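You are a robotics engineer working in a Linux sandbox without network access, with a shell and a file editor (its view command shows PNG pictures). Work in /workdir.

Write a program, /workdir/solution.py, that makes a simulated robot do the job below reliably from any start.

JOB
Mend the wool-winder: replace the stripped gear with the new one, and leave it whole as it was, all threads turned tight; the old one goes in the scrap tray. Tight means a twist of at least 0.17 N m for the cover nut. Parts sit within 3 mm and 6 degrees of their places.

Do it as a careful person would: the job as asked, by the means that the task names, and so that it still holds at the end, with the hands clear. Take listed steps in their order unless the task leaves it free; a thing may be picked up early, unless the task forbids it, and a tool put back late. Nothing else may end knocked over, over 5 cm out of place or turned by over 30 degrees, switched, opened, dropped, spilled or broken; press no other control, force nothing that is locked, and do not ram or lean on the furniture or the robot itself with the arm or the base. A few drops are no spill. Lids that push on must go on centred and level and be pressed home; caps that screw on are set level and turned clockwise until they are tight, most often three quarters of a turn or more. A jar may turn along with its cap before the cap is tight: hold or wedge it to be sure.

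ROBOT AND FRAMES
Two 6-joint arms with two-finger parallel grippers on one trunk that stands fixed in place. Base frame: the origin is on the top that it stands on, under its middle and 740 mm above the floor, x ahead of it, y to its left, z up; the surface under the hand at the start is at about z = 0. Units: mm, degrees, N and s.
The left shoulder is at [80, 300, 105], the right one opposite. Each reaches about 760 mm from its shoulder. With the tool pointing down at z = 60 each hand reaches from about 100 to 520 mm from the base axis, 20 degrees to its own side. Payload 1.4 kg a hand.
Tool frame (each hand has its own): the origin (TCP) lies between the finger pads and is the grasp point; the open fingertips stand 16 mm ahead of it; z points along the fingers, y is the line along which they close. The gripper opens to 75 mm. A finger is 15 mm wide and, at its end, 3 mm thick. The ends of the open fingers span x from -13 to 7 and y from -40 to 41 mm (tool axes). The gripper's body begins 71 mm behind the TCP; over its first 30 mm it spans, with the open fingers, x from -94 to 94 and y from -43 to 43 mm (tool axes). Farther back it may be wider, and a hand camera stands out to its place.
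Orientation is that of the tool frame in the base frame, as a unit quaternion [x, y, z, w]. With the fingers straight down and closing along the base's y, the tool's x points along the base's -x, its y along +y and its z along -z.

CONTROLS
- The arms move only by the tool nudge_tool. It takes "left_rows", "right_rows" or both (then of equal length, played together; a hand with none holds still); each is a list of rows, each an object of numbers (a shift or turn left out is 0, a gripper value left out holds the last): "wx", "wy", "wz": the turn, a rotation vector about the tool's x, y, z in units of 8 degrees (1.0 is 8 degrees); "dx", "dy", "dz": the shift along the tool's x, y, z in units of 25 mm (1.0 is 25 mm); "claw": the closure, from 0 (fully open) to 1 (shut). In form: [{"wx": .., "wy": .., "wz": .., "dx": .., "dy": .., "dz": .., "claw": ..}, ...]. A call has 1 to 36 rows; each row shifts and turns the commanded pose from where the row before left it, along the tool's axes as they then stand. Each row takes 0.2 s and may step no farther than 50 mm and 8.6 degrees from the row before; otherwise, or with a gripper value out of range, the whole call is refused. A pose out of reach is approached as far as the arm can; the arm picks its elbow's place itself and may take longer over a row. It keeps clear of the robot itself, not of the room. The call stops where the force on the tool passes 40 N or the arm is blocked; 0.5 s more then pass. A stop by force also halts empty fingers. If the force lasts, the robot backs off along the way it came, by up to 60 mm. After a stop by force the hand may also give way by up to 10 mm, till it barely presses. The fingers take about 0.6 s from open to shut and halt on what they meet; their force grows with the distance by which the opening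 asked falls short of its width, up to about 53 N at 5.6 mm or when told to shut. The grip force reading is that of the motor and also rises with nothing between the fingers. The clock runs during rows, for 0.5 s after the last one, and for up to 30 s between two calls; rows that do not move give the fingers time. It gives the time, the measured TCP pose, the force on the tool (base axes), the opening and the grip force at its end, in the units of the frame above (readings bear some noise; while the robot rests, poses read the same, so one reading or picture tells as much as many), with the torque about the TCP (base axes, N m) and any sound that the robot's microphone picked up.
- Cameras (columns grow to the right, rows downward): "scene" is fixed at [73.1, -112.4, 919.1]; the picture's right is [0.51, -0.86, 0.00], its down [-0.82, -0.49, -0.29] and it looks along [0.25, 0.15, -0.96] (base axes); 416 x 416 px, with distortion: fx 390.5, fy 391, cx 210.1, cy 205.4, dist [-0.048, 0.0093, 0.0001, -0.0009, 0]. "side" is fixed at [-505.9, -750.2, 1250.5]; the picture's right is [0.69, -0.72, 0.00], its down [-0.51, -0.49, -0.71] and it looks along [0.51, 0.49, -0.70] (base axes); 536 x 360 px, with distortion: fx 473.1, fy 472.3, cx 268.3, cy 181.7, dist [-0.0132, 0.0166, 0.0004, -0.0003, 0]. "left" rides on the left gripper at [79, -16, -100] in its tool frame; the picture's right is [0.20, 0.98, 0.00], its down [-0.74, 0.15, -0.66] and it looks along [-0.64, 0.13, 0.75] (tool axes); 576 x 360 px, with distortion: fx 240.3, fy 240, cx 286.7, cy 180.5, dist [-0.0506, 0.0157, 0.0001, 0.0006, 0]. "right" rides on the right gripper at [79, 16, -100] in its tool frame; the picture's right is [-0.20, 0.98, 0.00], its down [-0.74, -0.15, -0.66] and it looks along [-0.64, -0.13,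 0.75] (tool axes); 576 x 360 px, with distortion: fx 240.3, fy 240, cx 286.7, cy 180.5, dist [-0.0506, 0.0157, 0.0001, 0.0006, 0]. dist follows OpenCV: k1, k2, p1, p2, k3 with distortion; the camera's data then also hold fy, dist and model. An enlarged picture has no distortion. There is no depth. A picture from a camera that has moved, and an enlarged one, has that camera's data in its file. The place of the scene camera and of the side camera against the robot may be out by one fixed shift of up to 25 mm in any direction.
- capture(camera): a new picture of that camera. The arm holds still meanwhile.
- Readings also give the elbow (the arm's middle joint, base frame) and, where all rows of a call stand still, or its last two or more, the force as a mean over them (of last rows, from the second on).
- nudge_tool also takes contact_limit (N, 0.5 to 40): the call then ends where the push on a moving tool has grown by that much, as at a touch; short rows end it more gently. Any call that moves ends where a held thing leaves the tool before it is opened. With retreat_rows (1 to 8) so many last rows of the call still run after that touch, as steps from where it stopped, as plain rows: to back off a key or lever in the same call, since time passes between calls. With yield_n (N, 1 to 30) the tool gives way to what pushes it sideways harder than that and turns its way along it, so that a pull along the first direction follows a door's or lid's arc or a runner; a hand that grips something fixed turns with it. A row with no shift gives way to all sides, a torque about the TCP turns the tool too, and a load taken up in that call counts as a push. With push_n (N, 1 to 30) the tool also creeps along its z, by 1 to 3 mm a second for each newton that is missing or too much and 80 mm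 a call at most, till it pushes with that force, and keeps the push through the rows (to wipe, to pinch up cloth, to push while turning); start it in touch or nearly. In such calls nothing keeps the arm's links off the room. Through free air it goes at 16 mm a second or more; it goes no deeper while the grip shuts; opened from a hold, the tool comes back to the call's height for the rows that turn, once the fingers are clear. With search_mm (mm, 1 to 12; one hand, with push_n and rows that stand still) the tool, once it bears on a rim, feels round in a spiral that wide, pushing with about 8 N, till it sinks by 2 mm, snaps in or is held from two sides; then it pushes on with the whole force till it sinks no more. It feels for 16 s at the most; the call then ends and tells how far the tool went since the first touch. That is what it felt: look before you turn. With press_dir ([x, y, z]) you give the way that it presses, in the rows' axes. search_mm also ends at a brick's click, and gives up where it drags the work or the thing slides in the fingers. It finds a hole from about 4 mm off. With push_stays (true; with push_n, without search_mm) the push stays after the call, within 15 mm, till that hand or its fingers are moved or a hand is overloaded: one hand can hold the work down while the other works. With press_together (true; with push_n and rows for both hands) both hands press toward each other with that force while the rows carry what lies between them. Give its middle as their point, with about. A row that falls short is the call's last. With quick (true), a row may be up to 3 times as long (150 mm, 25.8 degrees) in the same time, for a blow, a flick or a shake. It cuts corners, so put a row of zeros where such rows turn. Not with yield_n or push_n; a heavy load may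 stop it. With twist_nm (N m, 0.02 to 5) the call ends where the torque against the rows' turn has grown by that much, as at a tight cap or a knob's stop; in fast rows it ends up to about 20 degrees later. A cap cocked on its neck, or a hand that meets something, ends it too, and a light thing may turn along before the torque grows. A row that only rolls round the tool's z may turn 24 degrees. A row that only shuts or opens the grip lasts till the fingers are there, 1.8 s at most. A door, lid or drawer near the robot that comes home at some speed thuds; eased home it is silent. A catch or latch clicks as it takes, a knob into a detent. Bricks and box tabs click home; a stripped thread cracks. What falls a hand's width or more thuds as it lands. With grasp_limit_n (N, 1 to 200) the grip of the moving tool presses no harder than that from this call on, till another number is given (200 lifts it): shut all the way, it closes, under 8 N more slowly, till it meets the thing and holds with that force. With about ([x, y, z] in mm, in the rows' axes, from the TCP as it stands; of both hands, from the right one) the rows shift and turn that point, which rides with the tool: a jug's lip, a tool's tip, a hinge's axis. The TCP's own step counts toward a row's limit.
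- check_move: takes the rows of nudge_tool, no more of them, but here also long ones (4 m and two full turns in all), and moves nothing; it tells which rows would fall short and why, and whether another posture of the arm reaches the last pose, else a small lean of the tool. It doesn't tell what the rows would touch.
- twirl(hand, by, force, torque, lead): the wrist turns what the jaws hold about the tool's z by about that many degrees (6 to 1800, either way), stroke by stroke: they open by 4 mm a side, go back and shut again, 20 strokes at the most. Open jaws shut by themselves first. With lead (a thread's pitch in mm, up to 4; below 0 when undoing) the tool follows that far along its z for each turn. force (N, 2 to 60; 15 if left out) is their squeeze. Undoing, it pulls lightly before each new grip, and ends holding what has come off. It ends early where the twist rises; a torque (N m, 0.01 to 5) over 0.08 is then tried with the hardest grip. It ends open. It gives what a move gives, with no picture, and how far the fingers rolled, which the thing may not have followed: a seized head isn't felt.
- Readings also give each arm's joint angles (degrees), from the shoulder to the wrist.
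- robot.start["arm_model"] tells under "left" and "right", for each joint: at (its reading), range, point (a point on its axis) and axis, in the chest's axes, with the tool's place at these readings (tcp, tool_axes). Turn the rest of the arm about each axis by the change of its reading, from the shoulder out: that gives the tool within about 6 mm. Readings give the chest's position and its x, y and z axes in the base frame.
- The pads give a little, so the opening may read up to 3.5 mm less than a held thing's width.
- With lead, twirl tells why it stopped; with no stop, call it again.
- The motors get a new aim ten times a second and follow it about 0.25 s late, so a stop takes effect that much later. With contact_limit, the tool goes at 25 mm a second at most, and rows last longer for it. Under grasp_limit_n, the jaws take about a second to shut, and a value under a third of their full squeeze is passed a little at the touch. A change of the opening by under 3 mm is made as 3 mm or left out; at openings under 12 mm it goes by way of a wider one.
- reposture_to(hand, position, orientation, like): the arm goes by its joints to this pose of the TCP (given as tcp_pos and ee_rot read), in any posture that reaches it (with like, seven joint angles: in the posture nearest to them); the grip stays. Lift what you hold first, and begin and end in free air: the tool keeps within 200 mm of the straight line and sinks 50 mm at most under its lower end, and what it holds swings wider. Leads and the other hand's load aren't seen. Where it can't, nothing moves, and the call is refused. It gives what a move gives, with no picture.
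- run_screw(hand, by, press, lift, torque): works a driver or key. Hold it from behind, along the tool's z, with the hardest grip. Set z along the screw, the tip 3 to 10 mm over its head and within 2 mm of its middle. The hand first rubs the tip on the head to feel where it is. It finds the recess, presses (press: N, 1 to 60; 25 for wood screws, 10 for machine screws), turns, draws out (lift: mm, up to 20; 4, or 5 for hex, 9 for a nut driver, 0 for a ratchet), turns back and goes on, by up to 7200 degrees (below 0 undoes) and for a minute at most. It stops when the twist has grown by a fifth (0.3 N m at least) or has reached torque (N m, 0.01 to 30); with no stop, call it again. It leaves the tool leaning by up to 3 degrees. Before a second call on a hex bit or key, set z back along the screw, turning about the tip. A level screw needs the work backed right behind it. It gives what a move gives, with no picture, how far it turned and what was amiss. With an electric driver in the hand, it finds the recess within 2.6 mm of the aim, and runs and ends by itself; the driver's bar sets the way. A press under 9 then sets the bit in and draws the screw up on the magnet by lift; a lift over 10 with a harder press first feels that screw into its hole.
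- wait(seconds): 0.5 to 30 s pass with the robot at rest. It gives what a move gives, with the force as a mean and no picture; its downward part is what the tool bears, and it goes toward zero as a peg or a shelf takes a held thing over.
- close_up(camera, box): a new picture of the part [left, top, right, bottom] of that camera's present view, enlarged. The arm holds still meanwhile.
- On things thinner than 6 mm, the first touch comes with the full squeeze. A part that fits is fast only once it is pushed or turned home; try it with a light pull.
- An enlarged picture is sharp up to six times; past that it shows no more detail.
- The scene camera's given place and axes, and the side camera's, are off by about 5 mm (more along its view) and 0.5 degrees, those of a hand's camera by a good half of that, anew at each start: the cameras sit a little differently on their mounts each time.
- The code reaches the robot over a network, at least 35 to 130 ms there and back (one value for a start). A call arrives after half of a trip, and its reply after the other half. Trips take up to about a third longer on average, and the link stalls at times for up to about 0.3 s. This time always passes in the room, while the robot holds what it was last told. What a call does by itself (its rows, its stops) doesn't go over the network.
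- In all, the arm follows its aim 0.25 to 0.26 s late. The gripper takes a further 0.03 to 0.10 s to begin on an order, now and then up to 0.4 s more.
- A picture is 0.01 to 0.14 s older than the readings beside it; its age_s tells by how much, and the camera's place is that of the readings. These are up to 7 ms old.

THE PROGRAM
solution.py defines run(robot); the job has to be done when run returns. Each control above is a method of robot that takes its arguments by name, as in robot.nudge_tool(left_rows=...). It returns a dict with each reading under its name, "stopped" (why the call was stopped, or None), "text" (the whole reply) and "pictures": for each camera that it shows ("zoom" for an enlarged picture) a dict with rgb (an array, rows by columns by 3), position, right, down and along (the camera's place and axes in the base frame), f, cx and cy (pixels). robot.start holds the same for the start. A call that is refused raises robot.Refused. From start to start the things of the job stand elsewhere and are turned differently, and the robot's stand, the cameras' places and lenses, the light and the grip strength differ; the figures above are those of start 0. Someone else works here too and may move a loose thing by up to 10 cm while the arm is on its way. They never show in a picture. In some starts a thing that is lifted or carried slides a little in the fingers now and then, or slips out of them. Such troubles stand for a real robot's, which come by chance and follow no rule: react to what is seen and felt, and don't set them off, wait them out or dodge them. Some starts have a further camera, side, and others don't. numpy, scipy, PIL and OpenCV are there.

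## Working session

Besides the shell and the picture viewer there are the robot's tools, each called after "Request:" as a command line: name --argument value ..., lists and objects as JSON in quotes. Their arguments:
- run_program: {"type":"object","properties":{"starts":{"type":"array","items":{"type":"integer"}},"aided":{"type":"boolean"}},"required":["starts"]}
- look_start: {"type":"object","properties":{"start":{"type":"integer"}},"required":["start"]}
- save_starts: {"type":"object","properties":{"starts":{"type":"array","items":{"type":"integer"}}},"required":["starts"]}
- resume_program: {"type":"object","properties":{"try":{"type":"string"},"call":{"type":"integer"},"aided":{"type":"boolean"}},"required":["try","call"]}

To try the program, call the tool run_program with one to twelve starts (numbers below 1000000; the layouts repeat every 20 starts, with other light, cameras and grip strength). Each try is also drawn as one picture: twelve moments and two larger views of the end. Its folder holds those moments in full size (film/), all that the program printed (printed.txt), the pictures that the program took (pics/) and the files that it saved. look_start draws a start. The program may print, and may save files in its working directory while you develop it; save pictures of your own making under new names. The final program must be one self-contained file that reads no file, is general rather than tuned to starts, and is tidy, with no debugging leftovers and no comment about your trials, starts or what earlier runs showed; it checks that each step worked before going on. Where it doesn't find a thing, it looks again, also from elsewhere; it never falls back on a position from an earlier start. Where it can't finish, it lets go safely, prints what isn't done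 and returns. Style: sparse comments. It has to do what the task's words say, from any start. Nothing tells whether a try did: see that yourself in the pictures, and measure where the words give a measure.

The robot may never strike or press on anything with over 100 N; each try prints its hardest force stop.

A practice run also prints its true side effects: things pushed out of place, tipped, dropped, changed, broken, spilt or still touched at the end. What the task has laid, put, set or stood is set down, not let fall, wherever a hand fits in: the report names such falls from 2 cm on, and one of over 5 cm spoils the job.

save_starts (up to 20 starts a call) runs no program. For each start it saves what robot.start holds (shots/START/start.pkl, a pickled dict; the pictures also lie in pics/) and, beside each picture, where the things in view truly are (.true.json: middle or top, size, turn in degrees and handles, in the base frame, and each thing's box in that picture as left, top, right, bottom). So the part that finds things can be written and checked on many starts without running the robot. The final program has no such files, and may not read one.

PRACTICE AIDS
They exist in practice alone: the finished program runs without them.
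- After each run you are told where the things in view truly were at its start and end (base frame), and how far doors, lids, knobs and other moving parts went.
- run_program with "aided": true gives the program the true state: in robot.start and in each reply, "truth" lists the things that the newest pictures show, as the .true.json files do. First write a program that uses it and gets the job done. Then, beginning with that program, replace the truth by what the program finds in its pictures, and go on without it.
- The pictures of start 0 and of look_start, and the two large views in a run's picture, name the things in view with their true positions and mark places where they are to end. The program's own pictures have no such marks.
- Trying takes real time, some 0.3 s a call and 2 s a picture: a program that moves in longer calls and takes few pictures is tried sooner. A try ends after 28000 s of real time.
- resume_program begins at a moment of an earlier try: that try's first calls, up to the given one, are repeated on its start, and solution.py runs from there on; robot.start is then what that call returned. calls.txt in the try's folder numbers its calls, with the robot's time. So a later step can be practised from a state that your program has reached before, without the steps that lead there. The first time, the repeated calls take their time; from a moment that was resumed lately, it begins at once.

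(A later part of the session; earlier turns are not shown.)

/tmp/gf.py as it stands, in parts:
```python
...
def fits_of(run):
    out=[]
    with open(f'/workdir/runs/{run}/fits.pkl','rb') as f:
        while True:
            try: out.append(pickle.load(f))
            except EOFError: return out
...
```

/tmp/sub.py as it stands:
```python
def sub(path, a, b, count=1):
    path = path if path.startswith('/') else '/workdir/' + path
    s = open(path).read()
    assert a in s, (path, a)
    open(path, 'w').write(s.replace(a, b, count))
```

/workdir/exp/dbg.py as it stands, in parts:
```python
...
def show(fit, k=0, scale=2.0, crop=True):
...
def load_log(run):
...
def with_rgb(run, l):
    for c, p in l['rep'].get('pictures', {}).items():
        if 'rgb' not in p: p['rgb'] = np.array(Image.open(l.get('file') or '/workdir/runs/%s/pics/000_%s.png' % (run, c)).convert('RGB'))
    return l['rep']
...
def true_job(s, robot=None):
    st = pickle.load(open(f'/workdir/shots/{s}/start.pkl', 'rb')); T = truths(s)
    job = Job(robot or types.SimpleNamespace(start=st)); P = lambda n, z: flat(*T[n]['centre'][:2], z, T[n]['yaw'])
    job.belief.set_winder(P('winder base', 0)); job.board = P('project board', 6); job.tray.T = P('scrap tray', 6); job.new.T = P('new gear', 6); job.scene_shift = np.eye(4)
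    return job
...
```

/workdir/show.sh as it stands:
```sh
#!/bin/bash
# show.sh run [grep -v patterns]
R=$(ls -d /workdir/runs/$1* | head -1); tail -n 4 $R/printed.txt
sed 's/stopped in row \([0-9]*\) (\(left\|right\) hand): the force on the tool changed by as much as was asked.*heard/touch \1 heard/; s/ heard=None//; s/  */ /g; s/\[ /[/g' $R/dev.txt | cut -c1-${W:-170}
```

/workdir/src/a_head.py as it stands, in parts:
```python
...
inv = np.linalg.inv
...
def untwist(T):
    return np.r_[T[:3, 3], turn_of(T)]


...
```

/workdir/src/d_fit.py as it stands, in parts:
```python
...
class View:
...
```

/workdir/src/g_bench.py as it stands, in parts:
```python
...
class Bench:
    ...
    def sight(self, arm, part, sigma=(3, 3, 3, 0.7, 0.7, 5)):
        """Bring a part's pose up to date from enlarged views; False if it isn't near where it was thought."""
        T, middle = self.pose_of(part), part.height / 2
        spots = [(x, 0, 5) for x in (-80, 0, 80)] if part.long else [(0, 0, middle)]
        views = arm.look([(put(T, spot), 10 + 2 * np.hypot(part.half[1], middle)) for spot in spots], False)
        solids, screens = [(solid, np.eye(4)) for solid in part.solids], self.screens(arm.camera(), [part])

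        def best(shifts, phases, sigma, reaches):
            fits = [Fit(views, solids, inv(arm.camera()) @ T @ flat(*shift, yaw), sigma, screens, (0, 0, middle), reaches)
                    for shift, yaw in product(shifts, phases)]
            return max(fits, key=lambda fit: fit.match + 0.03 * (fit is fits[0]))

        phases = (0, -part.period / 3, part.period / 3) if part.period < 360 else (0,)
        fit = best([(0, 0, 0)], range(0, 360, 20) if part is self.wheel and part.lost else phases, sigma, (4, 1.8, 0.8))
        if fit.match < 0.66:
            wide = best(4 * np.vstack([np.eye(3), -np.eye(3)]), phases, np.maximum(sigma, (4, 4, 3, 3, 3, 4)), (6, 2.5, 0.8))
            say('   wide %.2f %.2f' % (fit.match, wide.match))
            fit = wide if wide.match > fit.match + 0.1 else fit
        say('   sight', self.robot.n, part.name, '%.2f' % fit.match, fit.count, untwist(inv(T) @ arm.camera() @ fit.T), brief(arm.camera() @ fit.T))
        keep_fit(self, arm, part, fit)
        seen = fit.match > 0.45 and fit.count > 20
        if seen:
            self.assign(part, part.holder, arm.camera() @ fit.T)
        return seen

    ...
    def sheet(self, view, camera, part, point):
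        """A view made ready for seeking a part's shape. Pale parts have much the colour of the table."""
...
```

```bash
cd /workdir; cat /tmp/gf.py; ls runs | tail -30
```

```text
exec(open('/workdir/exp/dbg.py').read())
def fits_of(run):
    out=[]
    with open(f'/workdir/runs/{run}/fits.pkl','rb') as f:
        while True:
            try: out.append(pickle.load(f))
            except EOFError: return out
if __name__=='__main__':
    ims=[]; al=[]
    for d in sorted(glob.glob('/workdir/runs/014*')):
        run=d.split('/')[-1]
        al+=[(f['match'],run,f) for f in fits_of(run) if 'gear' in f['name']]
    al.sort(key=lambda x:x[0]); logs={}
    for m,run,f in al[:13]+al[-2:]:
        L=logs.setdefault(run,None) or {l['n']:l for l in load_log(run)}; logs[run]=L
        im=np.array(Image.open(L[f['n']]['file']).convert('RGB')); uv,w=f['dots'][-1]
        s=1.4; im=cv2.resize(im,None,fx=s,fy=s,interpolation=cv2.INTER_CUBIC); uv=(uv+.5)*s-.5
        for q,t in zip(uv,w): cv2.circle(im,tuple(np.int32(q*16)),24,(0,0,255) if t>.5 else (255,0,255),-1,cv2.LINE_AA,4)
        c=uv.mean(0).astype(int); im=np.ascontiguousarray(im[max(c[1]-170,0):c[1]+170,max(c[0]-185,0):c[0]+185])
        cv2.putText(im,'%s %d %.2f'%(run[-2:],f['n'],m),(3,14),0,.5,(255,255,255),1); ims.append(im)
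    sheet(ims)
009_start0
009_start12
009_start19
010_start0
011_start0
012_start0
013_start1
013_start12
013_start13
013_start14
013_start17
013_start18
013_start2
013_start3
013_start4
013_start6
013_start7
013_start9
014_start20
014_start21
014_start22
014_start23
014_start24
014_start25
014_start26
014_start27
014_start28
014_start29
014_start34
014_start39
```

```bash
cd /workdir
cat > /tmp/os1.py <<'EOF'
exec(open('/tmp/gf.py').read().split("if __name__")[0])
def setup(run, f, L):
    s = int(run.split('start')[1]) % 20
    job = true_job(s); job.robot.n = f['n']
    for a, (T, w) in zip(job.arms, f['tools']):
        a.pose = (lambda T=T: T); a.width = w
    for p, T in zip(job.parts, f['poses']): p.holder, p.T = None, T
    part = job.parts[f['index']]
    k = 3 if part.long else 1
    cam = L[f['n']]['kw']['camera']; arm = job.left if cam == 'left' else job.right
    views = []
    for n in range(f['n'] - f['views'] + 1, f['n'] + 1):
        views.append(View(list(with_rgb(run, L[n])['pictures'].values())[0]))
    arm.camera = lambda: f['camera']; arm.look = lambda *a, **k: views
    part.T = f['camera'] @ f['guess']
    return job, arm, part
if __name__ == '__main__':
    lines = []
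    say = lambda *a, **k: lines.append(a)
    for run in sys.argv[2:]:
        L = {l['n']: l for l in load_log(run)}
        for f in fits_of(run):
            if sys.argv[1] not in f['name'] and sys.argv[1] != 'all': continue
            job, arm, part = setup(run, f, L); lines.clear(); t = time.time()
            ok = job.sight(arm, part)
            m = [l for l in lines if 'sight' in l[0]][0]
            print(run[-2:], f['n'], f['name'][:12], f['holder'], 'old %.2f new %s' % (f['match'], m[3]), m[4], 'wide' if len(lines) > 1 else '', np.round(untwist(inv(f['camera'] @ f['T']) @ part.T), 1), '%.1fs' % (time.time() - t))
EOF
export OMP_NUM_THREADS=1; (python3 /tmp/os1.py gear 014_start20 014_start24 014_start26 > /tmp/o1.txt 2>&1 & python3 /tmp/os1.py gear 014_start28 014_start29 014_start34 > /tmp/o2.txt 2>&1; wait); cat /tmp/o1.txt /tmp/o2.txt
```

```text
20 326 stripped gea left old 0.69 new 0.67 34  [-0.   0.   0.   0.1  0.1  0. ] 0.2s
20 328 stripped gea left old 0.70 new 0.68 35  [ 0.1 -0.  -0.1 -0.   0.  -0. ] 0.2s
20 334 stripped gea None old 0.60 new 0.62 60 wide [ 0.  0. -0. -0.  0. -0.] 1.6s
20 340 stripped gea None old 0.52 new 0.60 58 wide [-0.   0.  -0.1 -0.   0.   0. ] 1.5s
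20 343 stripped gea None old 0.60 new 0.59 59 wide [-0.   0.  -0.1  0.   0.  -0. ] 1.6s
20 349 stripped gea right old 0.63 new 0.59 33 wide [-0.  -0.   0.1 -0.   0.   0. ] 1.4s
20 353 stripped gea right old 0.47 new 0.37 33 wide [-0.  -0.1  0.2  0.   0.1  0. ] 1.4s
20 359 stripped gea None old 0.58 new 0.58 38 wide [-0.   0.1 -0.1  0.   0.   0. ] 1.6s
20 364 new gear None old 0.32 new 0.66 59 wide [-6.7 -4.   6.6  0.1 -0.   3.1] 1.5s
20 365 new gear None old 0.34 new 0.65 58 wide [-7.2 -4.3  7.5  0.  -0.1  2.9] 1.5s
20 368 new gear None old 0.61 new 0.74 57  [ 0.   0.1 -0.1  0.  -0.  -0. ] 0.2s
20 371 new gear None old 0.65 new 0.70 59  [ 0.  0. -0.  0. -0.  0.] 0.2s
20 378 new gear right old 0.48 new 0.62 33 wide [ 0.1  0.  -0.1  0.1 -0.1  0. ] 1.4s
20 380 new gear right old 0.51 new 0.63 33 wide [ 0.   0.  -0.1  0.1 -0.   0. ] 1.5s
20 386 new gear None old 0.64 new 0.71 59  [ 0.   0.  -0.1 -0.  -0.  -0. ] 0.2s
20 392 new gear None old 0.69 new 0.83 58  [ 0.  -0.  -0.1  0.1 -0.   0. ] 0.2s
20 395 new gear None old 0.72 new 0.84 57  [ 0.  -0.  -0.1 -0.  -0.  -0. ] 0.2s
20 400 new gear left old 0.68 new 0.77 33  [-0.   0.1  0.1  0.1  0.   0. ] 0.2s
20 406 new gear left old 0.70 new 0.77 34  [-0.   0.1  0.2  0.1  0.   0. ] 0.2s
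20 411 new gear left old 0.74 new 0.73 34  [-0.1  0.2  0.3 -0.   0.1 -0. ] 0.2s
20 418 new gear winder old 0.66 new 0.82 33  [-0.   0.1  0.1  0.1  0.1 -0. ] 0.2s
24 355 stripped gea left old 0.61 new 0.63 33 wide [ 0.  -0.  -0.2 -0.   0.2 -0. ] 1.5s
24 357 stripped gea left old 0.62 new 0.63 33 wide [ 0.  -0.  -0.1 -0.   0.  -0. ] 1.5s
24 362 stripped gea None old 0.60 new 0.63 58 wide [ 0.  -0.  -0.1 -0.  -0.  -0. ] 1.7s
24 368 stripped gea None old 0.52 new 0.60 57 wide [-0.   0.  -0.1 -0.1 -0.   0. ] 1.5s
24 371 stripped gea None old 0.56 new 0.60 59 wide [ 0.   0.  -0.1  0.  -0.   0. ] 1.6s
24 380 stripped gea right old 0.63 new 0.61 32 wide [-0.   0.  -0.   0.   0.1  0.1] 1.5s
24 384 stripped gea right old 0.56 new 0.50 32 wide [-0.   0.  -0.1 -0.  -0.   0. ] 1.5s
24 390 stripped gea None old 0.52 new 0.60 39 wide [ 0.4  1.   0.   3.6 -1.7 -0. ] 1.6s
24 395 new gear None old 0.62 new 0.76 59  [ 0.   0.  -0.1  0.   0.1  0. ] 0.2s
24 398 new gear None old 0.63 new 0.77 59  [ 0.   0.  -0.1  0.  -0.   0. ] 0.2s
24 404 new gear right old 0.58 new 0.69 33  [-0.1 -0.   0.2  0.   0.1  0. ] 0.2s
24 406 new gear right old 0.55 new 0.76 33  [-0.1 -0.   0.2 -0.   0.1  0. ] 0.2s
24 412 new gear None old 0.60 new 0.83 58  [ 0.  0. -0.  0. -0.  0.] 0.2s
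24 418 new gear None old 0.61 new 0.80 59  [-0.   0.   0.   0.1  0.   0. ] 0.2s
24 421 new gear None old 0.69 new 0.78 57  [ 0. -0. -0.  0.  0. -0.] 0.2s
24 428 new gear left old 0.66 new 0.74 30  [-0.   0.1  0.1  0.   0.1 -0. ] 0.2s
24 434 new gear left old 0.65 new 0.76 30  [-0.   0.1  0.2  0.   0.  -0. ] 0.2s
24 443 new gear left old 0.66 new 0.75 30  [-0.   0.   0.   0.1  0.   0. ] 0.2s
24 450 new gear left old 0.66 new 0.74 30  [-0.   0.1  0.2  0.   0.  -0. ] 0.2s
24 458 new gear left old 0.66 new 0.75 30  [-0.   0.   0.1  0.1  0.   0. ] 0.2s
24 464 new gear left old 0.66 new 0.75 30  [-0.   0.1  0.1  0.1  0.  -0. ] 0.2s
24 471 new gear winder old 0.68 new 0.80 32  [ 0.   0.  -0.   0.1 -0.   0. ] 0.2s
26 345 stripped gea left old 0.62 new 0.64 35 wide [-0.   0.   0.   0.   0.1  0. ] 1.4s
26 347 stripped gea left old 0.60 new 0.65 35 wide [ 0.1 -0.  -0.2 -0.1  0.  -0. ] 1.5s
26 352 stripped gea None old 0.60 new 0.63 59 wide [ 0.   0.  -0.1  0.  -0.   0. ] 1.7s
26 358 stripped gea None old 0.52 new 0.61 57 wide [-0.  -0.  -0.  -0.1  0.  -0. ] 1.6s
26 361 stripped gea None old 0.58 new 0.63 59 wide [-0.   0.  -0.1  0.   0.  -0. ] 1.5s
26 370 stripped gea right old 0.62 new 0.63 34 wide [-0.   0.1 -0.2  0.   0.1  0. ] 1.2s
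26 374 stripped gea right old 0.55 new 0.50 34 wide [ 0.   0.3 -0.4  0.  -0.   0. ] 1.4s
26 380 stripped gea None old 0.52 new 0.47 58 wide [-0.   0.1 -0.1  0.   0.   0. ] 1.6s
26 385 new gear None old 0.61 new 0.76 57  [ 0.   0.  -0.1  0.   0.   0. ] 0.2s
26 388 new gear None old 0.61 new 0.76 57  [ 0.  0. -0. -0. -0. -0.] 0.2s
26 394 new gear right old 0.48 new 0.69 33  [-0.1 -0.   0.1  0.   0.1  0. ] 0.2s
26 396 new gear right old 0.51 new 0.76 33  [-0.  -0.   0.1 -0.   0.   0. ] 0.2s
26 402 new gear None old 0.59 new 0.78 57  [ 0.  0. -0.  0.  0.  0.] 0.2s
26 408 new gear None old 0.62 new 0.80 59  [ 0.   0.  -0.   0.1 -0.   0. ] 0.2s
26 411 new gear None old 0.66 new 0.80 57  [ 0.  -0.  -0.1 -0.   0.  -0. ] 0.2s
26 418 new gear left old 0.64 new 0.77 35  [-0.   0.1  0.1  0.   0.   0. ] 0.2s
26 427 new gear left old 0.65 new 0.78 35  [-0.   0.1  0.1  0.1  0.   0. ] 0.2s
26 436 new gear left old 0.66 new 0.75 35  [-0.   0.1  0.2  0.1  0.  -0. ] 0.2s
26 443 new gear left old 0.65 new 0.75 35  [-0.   0.1  0.2  0.1  0.   0. ] 0.2s
26 451 new gear winder old 0.65 new 0.81 32  [ 0.   0.   0.   0.1 -0.   0. ] 0.2s
28 349 stripped gea left old 0.64 new 0.66 37 wide [-0.1  0.   0.2  0.1  0.1  0. ] 1.6s
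28 351 stripped gea left old 0.63 new 0.65 36 wide [ 0.1 -0.  -0.2 -0.   0.  -0. ] 1.6s
28 356 stripped gea None old 0.61 new 0.62 59 wide [ 0.  -0.  -0.1 -0.  -0.   0. ] 1.8s
28 362 stripped gea None old 0.56 new 0.61 58 wide [ 0.   0.  -0.1 -0.1 -0.  -0. ] 1.7s
28 365 stripped gea None old 0.63 new 0.61 59 wide [ 0.   0.  -0.1 -0.   0.   0. ] 1.8s
28 374 stripped gea right old 0.64 new 0.61 35 wide [-0.   0.  -0.  -0.   0.1  0. ] 1.6s
28 378 stripped gea right old 0.60 new 0.54 35 wide [-0.  -0.1  0.3 -0.   0.1  0. ] 1.6s
28 383 stripped gea None old 0.57 new 0.58 39 wide [-0.   0.  -0.1 -0.   0.   0. ] 1.8s
28 388 new gear None old 0.60 new 0.73 58  [ 0.   0.  -0.1 -0.   0.   0. ] 0.2s
28 391 new gear None old 0.68 new 0.72 59  [ 0.   0.  -0.1  0.  -0.   0. ] 0.3s
28 396 new gear right old 0.50 new 0.70 34  [-0.1 -0.1  0.2 -0.   0.  -0. ] 0.2s
28 398 new gear right old 0.48 new 0.71 35  [ 0.  0. -0.  0.  0.  0.] 0.2s
28 403 new gear None old 0.70 new 0.76 59  [ 0.   0.  -0.1  0.  -0.   0. ] 0.2s
28 409 new gear None old 0.57 new 0.75 59  [-0.   0.   0.   0.1  0.1 -0. ] 0.2s
28 412 new gear None old 0.70 new 0.78 59  [ 0.  -0.1 -0.1 -0.  -0.   0. ] 0.2s
28 417 new gear left old 0.55 new 0.68 35  [ 0.   0.1  0.1  0.  -0.   0. ] 0.2s
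28 426 new gear left old 0.71 new 0.80 35  [ 0.   0.1  0.2  0.1 -0.   0. ] 0.2s
28 432 new gear left old 0.71 new 0.72 35  [0.  0.2 0.4 0.  0.  0. ] 0.2s
28 440 new gear left old 0.73 new 0.73 35  [0.  0.3 0.5 0.1 0.  0. ] 0.2s
28 449 new gear left old 0.70 new 0.69 35  [0.  0.3 0.5 0.  0.  0. ] 0.2s
28 458 new gear left old 0.71 new 0.72 35  [0.  0.3 0.5 0.  0.  0. ] 0.2s
28 465 new gear winder old 0.64 new 0.82 31  [ 0.   0.   0.   0.1 -0.   0. ] 0.2s
29 382 stripped gea left old 0.60 new 0.62 33 wide [-0.  -0.  -0.   0.   0.1  0. ] 1.5s
29 384 stripped gea left old 0.61 new 0.63 33 wide [ 0.1 -0.  -0.1 -0.  -0.  -0. ] 1.6s
29 389 stripped gea None old 0.62 new 0.62 58 wide [ 0.  0. -0.  0.  0.  0.] 1.8s
29 395 stripped gea None old 0.52 new 0.62 59 wide [-0.  -0.  -0.  -0.1  0.   0. ] 1.9s
29 398 stripped gea None old 0.65 new 0.70 56  [-0.  0. -0.  0.  0. -0.] 0.2s
29 404 stripped gea right old 0.70 new 0.71 31  [ 0.   0.  -0.   0.1 -0.  -0.1] 0.2s
29 408 stripped gea right old 0.55 new 0.51 31 wide [-0.1  0.  -0.1  0.   0.  -0. ] 1.4s
29 414 stripped gea None old 0.51 new 0.66 39 wide [-0.1  0.7  0.7  3.   1.5 -0.5] 1.6s
29 419 new gear None old 0.66 new 0.76 57  [ 0.   0.  -0.1  0.   0.1  0. ] 0.2s
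29 422 new gear None old 0.65 new 0.76 57  [ 0.   0.  -0.1 -0.  -0.  -0. ] 0.2s
29 430 new gear right old 0.56 new 0.66 32  [-0.1 -0.   0.2 -0.1  0.  -0. ] 0.2s
29 432 new gear right old 0.69 new 0.76 32  [-0.  -0.   0.  -0.1  0.1 -0. ] 0.2s
29 437 new gear None old 0.61 new 0.82 57  [ 0.   0.  -0.1  0.  -0.   0. ] 0.2s
29 443 new gear None old 0.63 new 0.80 57  [ 0.   0.   0.   0.1 -0.1  0. ] 0.2s
29 446 new gear None old 0.68 new 0.79 59  [-0.  -0.  -0.1 -0.   0.  -0. ] 0.2s
29 452 new gear left old 0.61 new 0.77 35  [ 0.1  0.1  0.2  0.  -0.1  0. ] 0.2s
29 458 new gear left old 0.68 new 0.80 35  [-0.   0.  -0.   0.1 -0.  -0. ] 0.2s
29 467 new gear left old 0.68 new 0.74 22  [-0.  -0.  -0.1  0.1  0.  -0. ] 0.2s
29 475 new gear winder old 0.48 new 0.81 43  [ 0.   0.   0.1  0.1 -0.1  0. ] 0.2s
34 329 stripped gea left old 0.59 new 0.63 35 wide [-0.1 -0.   0.2 -0.1  0.2 -0.1] 1.6s
34 331 stripped gea left old 0.57 new 0.64 34 wide [ 0.  -0.  -0.1 -0.   0.  -0. ] 1.3s
34 336 stripped gea None old 0.57 new 0.62 59 wide [ 0.  -0.  -0.1 -0.  -0.  -0. ] 1.4s
34 342 stripped gea None old 0.57 new 0.60 58 wide [-0.   0.  -0.1 -0.1 -0.  -0. ] 1.4s
34 345 stripped gea None old 0.72 new 0.65 57 wide [ 0.1 -0.1  0.2 -0.  -0.  -0. ] 1.5s
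34 350 stripped gea right old 0.72 new 0.72 36  [ 0.  -0.   0.1  0.1  0.  -0. ] 0.1s
34 354 stripped gea right old 0.64 new 0.65 36 wide [-0.1  0.  -0.1  0.  -0.   0. ] 1.1s
34 359 stripped gea None old 0.64 new 0.61 39 wide [-0.  0. -0. -0. -0. -0.] 1.3s
34 364 new gear None old 0.59 new 0.76 57  [-0.  -0.   0.  -0.   0.1 -0. ] 0.2s
34 367 new gear None old 0.69 new 0.75 57  [ 0.   0.  -0.1 -0.  -0.  -0. ] 0.2s
34 373 new gear right old 0.63 new 0.76 32  [-0.1 -0.   0.2 -0.   0.1  0. ] 0.2s
34 375 new gear right old 0.65 new 0.78 32  [-0. -0. -0. -0.  0. -0.] 0.1s
34 381 new gear None old 0.52 new 0.82 57  [ 0.  0. -0. -0.  0. -0.] 0.2s
34 387 new gear None old 0.48 new 0.79 57  [ 0.  -0.  -0.   0.  -0.1  0. ] 0.2s
34 390 new gear None old 0.66 new 0.80 57  [-0.  -0.  -0.1 -0.   0.  -0. ] 0.2s
34 398 new gear left old 0.62 new 0.78 34  [ 0.1  0.   0.2  0.1 -0.1 -0. ] 0.2s
34 404 new gear left old 0.65 new 0.79 34  [ 0.1  0.   0.1  0.  -0.1  0. ] 0.2s
34 413 new gear left old 0.61 new 0.73 22  [ 0.2  0.   0.2  0.  -0.2  0. ] 0.1s
34 420 new gear left old 0.61 new 0.72 22  [ 0.1  0.   0.1  0.  -0.1  0. ] 0.2s
34 428 new gear winder old 0.66 new 0.81 41  [ 0.   0.  -0.   0.  -0.1  0. ] 0.2s
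```

```bash
cd /workdir; cat > /tmp/os2.py <<'EOF'
exec(open('/tmp/os1.py').read().split("if __name__")[0])
ims = []; fits = []
keep_fit = lambda job, arm, part, fit: fits.append(fit)
say = lambda *a, **k: None
for spec in sys.argv[1:]:
    run, ns = spec.split(':'); L = {l['n']: l for l in load_log(run)}
    for f in fits_of(run):
        if str(f['n']) in ns.split(','):
            job, arm, part = setup(run, f, L); job.sight(arm, part); im = np.ascontiguousarray(show(fits[-1], 0, 1.6))
            cv2.putText(im, '%s %d %.2f' % (run[-2:], f['n'], fits[-1].match), (3, 14), 0, .5, (255, 255, 255), 1); ims.append(im)
sheet(ims)
EOF
python3 /tmp/os2.py 014_start20:349,353,359,340 014_start26:374,380 014_start24:384,390 014_start29:408,414
```

```text
Traceback (most recent call last):
  File "/tmp/os2.py", line 1, in <module>
    exec(open('/tmp/os1.py').read().split("if __name__")[0])
    ~~~~^^^^^^^^^^^^^^^^^^^^^^^^^^^^^^^^^^^^^^^^^^^^^^^^^^^^
  File "<string>", line 1
    exec(open('/tmp/gf.py').read().split("
                                         ^
SyntaxError: unterminated string literal (detected at line 1)
```

View /workdir/pics/m.png

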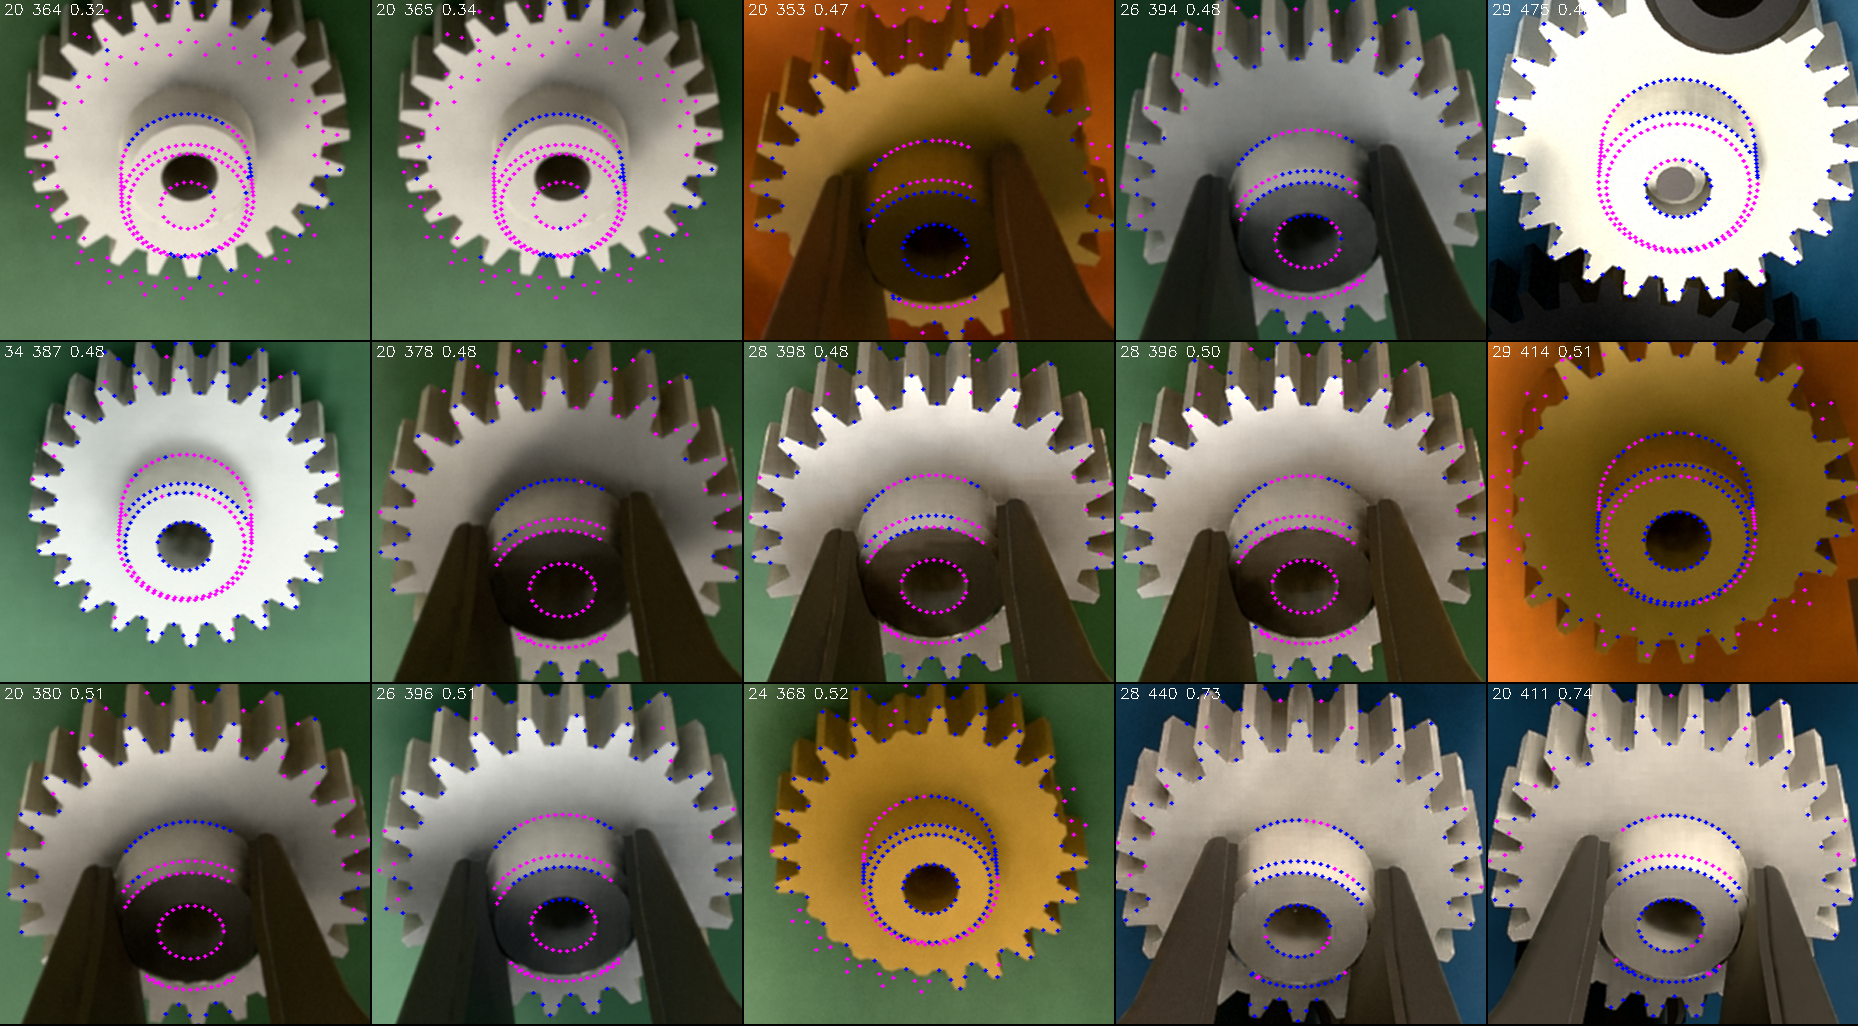

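```bash
cd /workdir; cat > /tmp/ed2.py <<'EOF'
exec(open('/tmp/sub.py').read())
G='src/g_bench.py'
sub(G, '''        if fit.match < 0.66:
''', '''        intact = 0.72 if part is self.old else 1
        if fit.match < 0.66 * intact:
''')
sub(G, "        seen = fit.match > 0.45 and fit.count > 20\n", "        seen = fit.match > 0.45 * intact and fit.count > 15\n")
EOF
python3 /tmp/ed2.py; export OMP_NUM_THREADS=1; (python3 /tmp/os1.py all 014_start20 014_start25 014_start26 > /tmp/o1.txt 2>&1 & python3 /tmp/os1.py all 014_start21 014_start24 014_start34 > /tmp/o2.txt 2>&1; wait); cat /tmp/o1.txt /tmp/o2.txt | grep -v gea | awk '{n++} /wide/ {print} END {print n}' | cut -c1-120 | head -70
```

```text
20 137 hand wheel left old 0.65 new 0.65 180 wide [ 0.   0.   0.   0.  -0.  -0.1] 0.5s
26 86 cone left old 0.63 new 0.63 115 wide [ 0.  -0.  -0.  -0.   0.  -0.1] 0.5s
26 94 cone None old 0.64 new 0.64 198 wide [-0. -0.  0.  0.  0. -0.] 0.5s
26 322 cover left old 0.48 new 0.47 681 wide [-0.  -0.1  0.2 -0.2 -0.  -0. ] 1.6s
26 474 cover left old 0.49 new 0.68 681 wide [-0.2  1.3 -0.5 -4.7 -0.1 -0.1] 1.7s
26 486 cover left old 0.63 new 0.80 677 wide [-0.1  0.1  0.  -0.5 -0.1 -0.1] 1.5s
21 624 cover nut None old 0.01 new 0.00 196 wide [-0.1  1.  -0.3  0.   0.   0.8] 1.7s
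24 141 hand wheel None old 0.63 new 0.63 223 wide [-0. -0.  0. -0.  0.  0.] 0.6s
24 494 cover left old 0.05 new 0.81 571 wide [ -1.5   1.1 -14.1   0.7   0.4  -0.1] 1.3s
24 497 cover left old 0.08 new 0.57 562 wide [  1.4   4.1 -10.4   8.3  -4.1  -2.2] 1.2s
24 849 cone None old 0.35 new 0.84 200 wide [ 7.4  1.9  1.9  0.3 -1.   3.6] 0.4s
34 140 hand wheel left old 0.65 new 0.65 185 wide [-0.   0.  -0.   0.   0.   0.1] 0.6s
34 142 hand wheel left old 0.64 new 0.64 182 wide [-0. -0. -0. -0.  0.  0.] 0.6s
34 147 hand wheel None old 0.62 new 0.62 226 wide [ 0.  0. -0.  0. -0. -0.] 0.6s
34 741 hand wheel None old 0.66 new 0.66 232 wide [-0.   0.  -0.1  0.   0.   0. ] 0.6s
34 744 hand wheel None old 0.59 new 0.59 227 wide [ 0. -0.  0. -0.  0.  0.] 0.6s
34 751 hand wheel left old 0.65 new 0.66 181 wide [-0.  0. -0.  0.  0.  0.] 0.6s
258
```

```bash
cd /workdir; sed -i '1s/.*/exec(open("\/tmp\/os1.py").read().split("\\nif __name__")[0])/' /tmp/os2.py; sed -i '1s/.*/exec(open("\/tmp\/gf.py").read().split("\\nif __name__")[0])/' /tmp/os1.py; sed -i 's/im = np.ascontiguousarray(show(fits\[-1\], 0, 1.6))/im = np.hstack([show(fits[-1], k, 1.0, False) for k in range(len(fits[-1].probes))])/' /tmp/os2.py; python3 /tmp/os2.py 014_start26:322,474 014_start24:494,497; W=200 ./show.sh 014_start24 | sed -n '/lay_on cover/,/screw_on/p' | head -60
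```

```text
===== lay_on cover n 472 t 778 08:39:18
 spot cover 16 0.56 (357.6 219.4 6.0 yaw -64.6 tilt 0.0) was (355.0 220.4 6.3 yaw -66.7 tilt 0.2)
 sight 478 cover 0.82 510 [-2.6 -2.56 -0.33 -0.16 0.72 -2.02] (354.1 220.7 5.7 yaw -66.6 tilt 0.7)
 sight 483 cover 0.81 731 [0.29 -0.31 -0.51 -0.09 -0.44 -0.32] (354.0 220.3 5.1 yaw -66.9 tilt 0.4)
 at grasp [-0.45 0.06 -0. -0.04 0.12 -0.08] [0.9 -1.1 1.7]
 sight 494 cover 0.05 695 [1.61 -0.12 0.14 -0.61 -0.14 0.07] (353.9 219.3 19.9 yaw -66.7 tilt 0.9)
 sight 497 cover 0.08 675 [-0.55 -1.44 -2.78 -8.44 4.31 2.24] (351.6 220.3 16.9 yaw -64.6 tilt 9.8)
SETBACK the cover has shifted in the fingers
 truth winder base [305.0, 77.0, 52.0] -68.0 0 [6.0, 97.0]
 truth gear cover [347.0, 214.0, 16.0] -68.0 0 [6.0, 25.0]
 truth drive gear [285.0, 126.0, 38.0] -68.0 0 [20.0, 56.0]
 truth new gear [303.0, 84.0, 29.0] 45.0 0 [20.0, 38.0]
 truth spindle gear [314.0, 56.0, 38.0] -56.0 0 [20.0, 56.0]
 truth cover nut [190.0, 129.0, 15.0] 93.0 0 [6.0, 24.0]
 truth cover nut [206.0, -99.0, 15.0] 62.0 0 [6.0, 24.0]
 truth hand wheel [226.0, 259.0, 25.0] -68.0 0 [6.0, 44.0]
 truth winding cone [208.0, 18.0, 44.0] -56.0 0 [6.0, 82.0]
 truth stripped gear [160.0, -186.0, 18.0] -62.0 6 [7.0, 30.0]
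 truth scrap None 79.0 None None
 truth project board [297.0, 61.0, 3.0] -88.0 0 [0.0, 6.0]
 truth winder leaflet [579.0, 48.0, 133.0] -91.0 0 [0.0, 265.0]
 truth scrap tray [161.0, -187.0, 17.0] 79.0 6 [0.0, 34.0]
== checkpoint 498 setback t=797
 [499] stopped in row 1 (left hand): the held thing left the tool; the commanded pose is now the measured one
SETBACK the cover has slipped out
 truth winder base [305.0, 77.0, 52.0] -68.0 0 [6.0, 97.0]
 truth gear cover [347.0, 214.0, 16.0] -68.0 0 [6.0, 25.0]
 truth drive gear [285.0, 126.0, 38.0] -68.0 0 [20.0, 56.0]
 truth new gear [303.0, 84.0, 29.0] 45.0 0 [20.0, 38.0]
 truth spindle gear [314.0, 56.0, 38.0] -56.0 0 [20.0, 56.0]
 truth cover nut [190.0, 129.0, 15.0] 93.0 0 [6.0, 24.0]
 truth cover nut [206.0, -99.0, 15.0] 62.0 0 [6.0, 24.0]
 truth hand wheel [226.0, 259.0, 25.0] -68.0 0 [6.0, 44.0]
 truth winding cone [208.0, 18.0, 44.0] -56.0 0 [6.0, 82.0]
 truth stripped gear [160.0, -186.0, 18.0] -62.0 6 [7.0, 30.0]
 truth scrap None 79.0 None None
 truth project board [297.0, 61.0, 3.0] -88.0 0 [0.0, 6.0]
 truth winder leaflet [579.0, 48.0, 133.0] -91.0 0 [0.0, 265.0]
 truth scrap tray [161.0, -187.0, 17.0] 79.0 6 [0.0, 34.0]
== checkpoint 500 setback t=798
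== checkpoint 500 dropped cover t=798
===== lay_on cover n 503 t 803 08:39:57
 spot cover 16 0.56 (359.0 219.5 6.0 yaw -65.3 tilt 0.0) was (354.0 220.4 6.0 yaw -66.8 tilt 0.0)
 sight 509 cover 0.82 518 [-3.01 -3.61 -0.5 -0.22 0.75 -1.45] (354.5 220.8 5.5 yaw -66.7 tilt 0.8)
 sight 514 cover 0.81 741 [-1.04 0.35 -0.23 -0.04 -0.47 -0.08] (354.4 221.9 5.3 yaw -66.8 tilt 0.4)
 at grasp [-0.26 -0.2 0.54 -0.16 0.09 0.01] [-2.6 1.3 0.3]
 sight 524 cover 0.81 675 [-0.11 0.33 0.1 0.13 0. 0.06] (355.1 222.7 20.5 yaw -66.7 tilt 0.3)
 winder left 0.80 335 [0.12 -0.97 -0.13 0.36 0.18 -0.09] play [0.46 0.32 0.12] (315.9 83.3 0.0 yaw -66.7 tilt 0.0)
 sight 536 cover 0.80 677 [0.11 -0.38 -0.03 0.19 -0.14 0.01] (310.5 97.4 68.6 yaw -66.8 tilt 0.3)
 offer 68.4 [-0.03 0.65 0.25 0.25 -0.14 -0.05]
 winder left 0.74 327 [-0.25 -0.85 0.48 0.5 0.08 -0.29] play [0.5 -0.04 -0.21] (316.0 83.2 0.0 yaw -66.7 tilt 0.0)
 sight 544 cover 0.82 676 [0.42 0.06 -0.17 0.1 -0.08 -0.05] (310.5 97.0 58.4 yaw -66.8 tilt 0.1)
 offer 58.9 [0.19 0.42 -0.46 0.06 0.11 -0.02]
 [545] touch 19
 lower [-1.16 -0.69 -0.4 ] [0.06 -0.18 -0.05] [0.4 -0.7 1.7] True
 winder tries ['0.59', '0.59', '0.59'] 1596
 winder left 0.59 1596 [-0.45 -0.55 0.51 -0.94 -0.12 -0.1 ] play [0.01 -0. -0.37] (315.3 83.4 0.0 yaw -66.8 tilt 0.0)
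 sight 554 cover 0.81 732 [-0.26 0.31 -0.26 -0.08 -0.01 0.09] (308.5 96.9 38.7 yaw -66.8 tilt 0.1)
 seat [-0.08 -0.95 -0.66 0.11 -0.02 0.04]
 truth winder base [305.0, 77.0, 52.0] -68.0 0 [6.0, 97.0]
```

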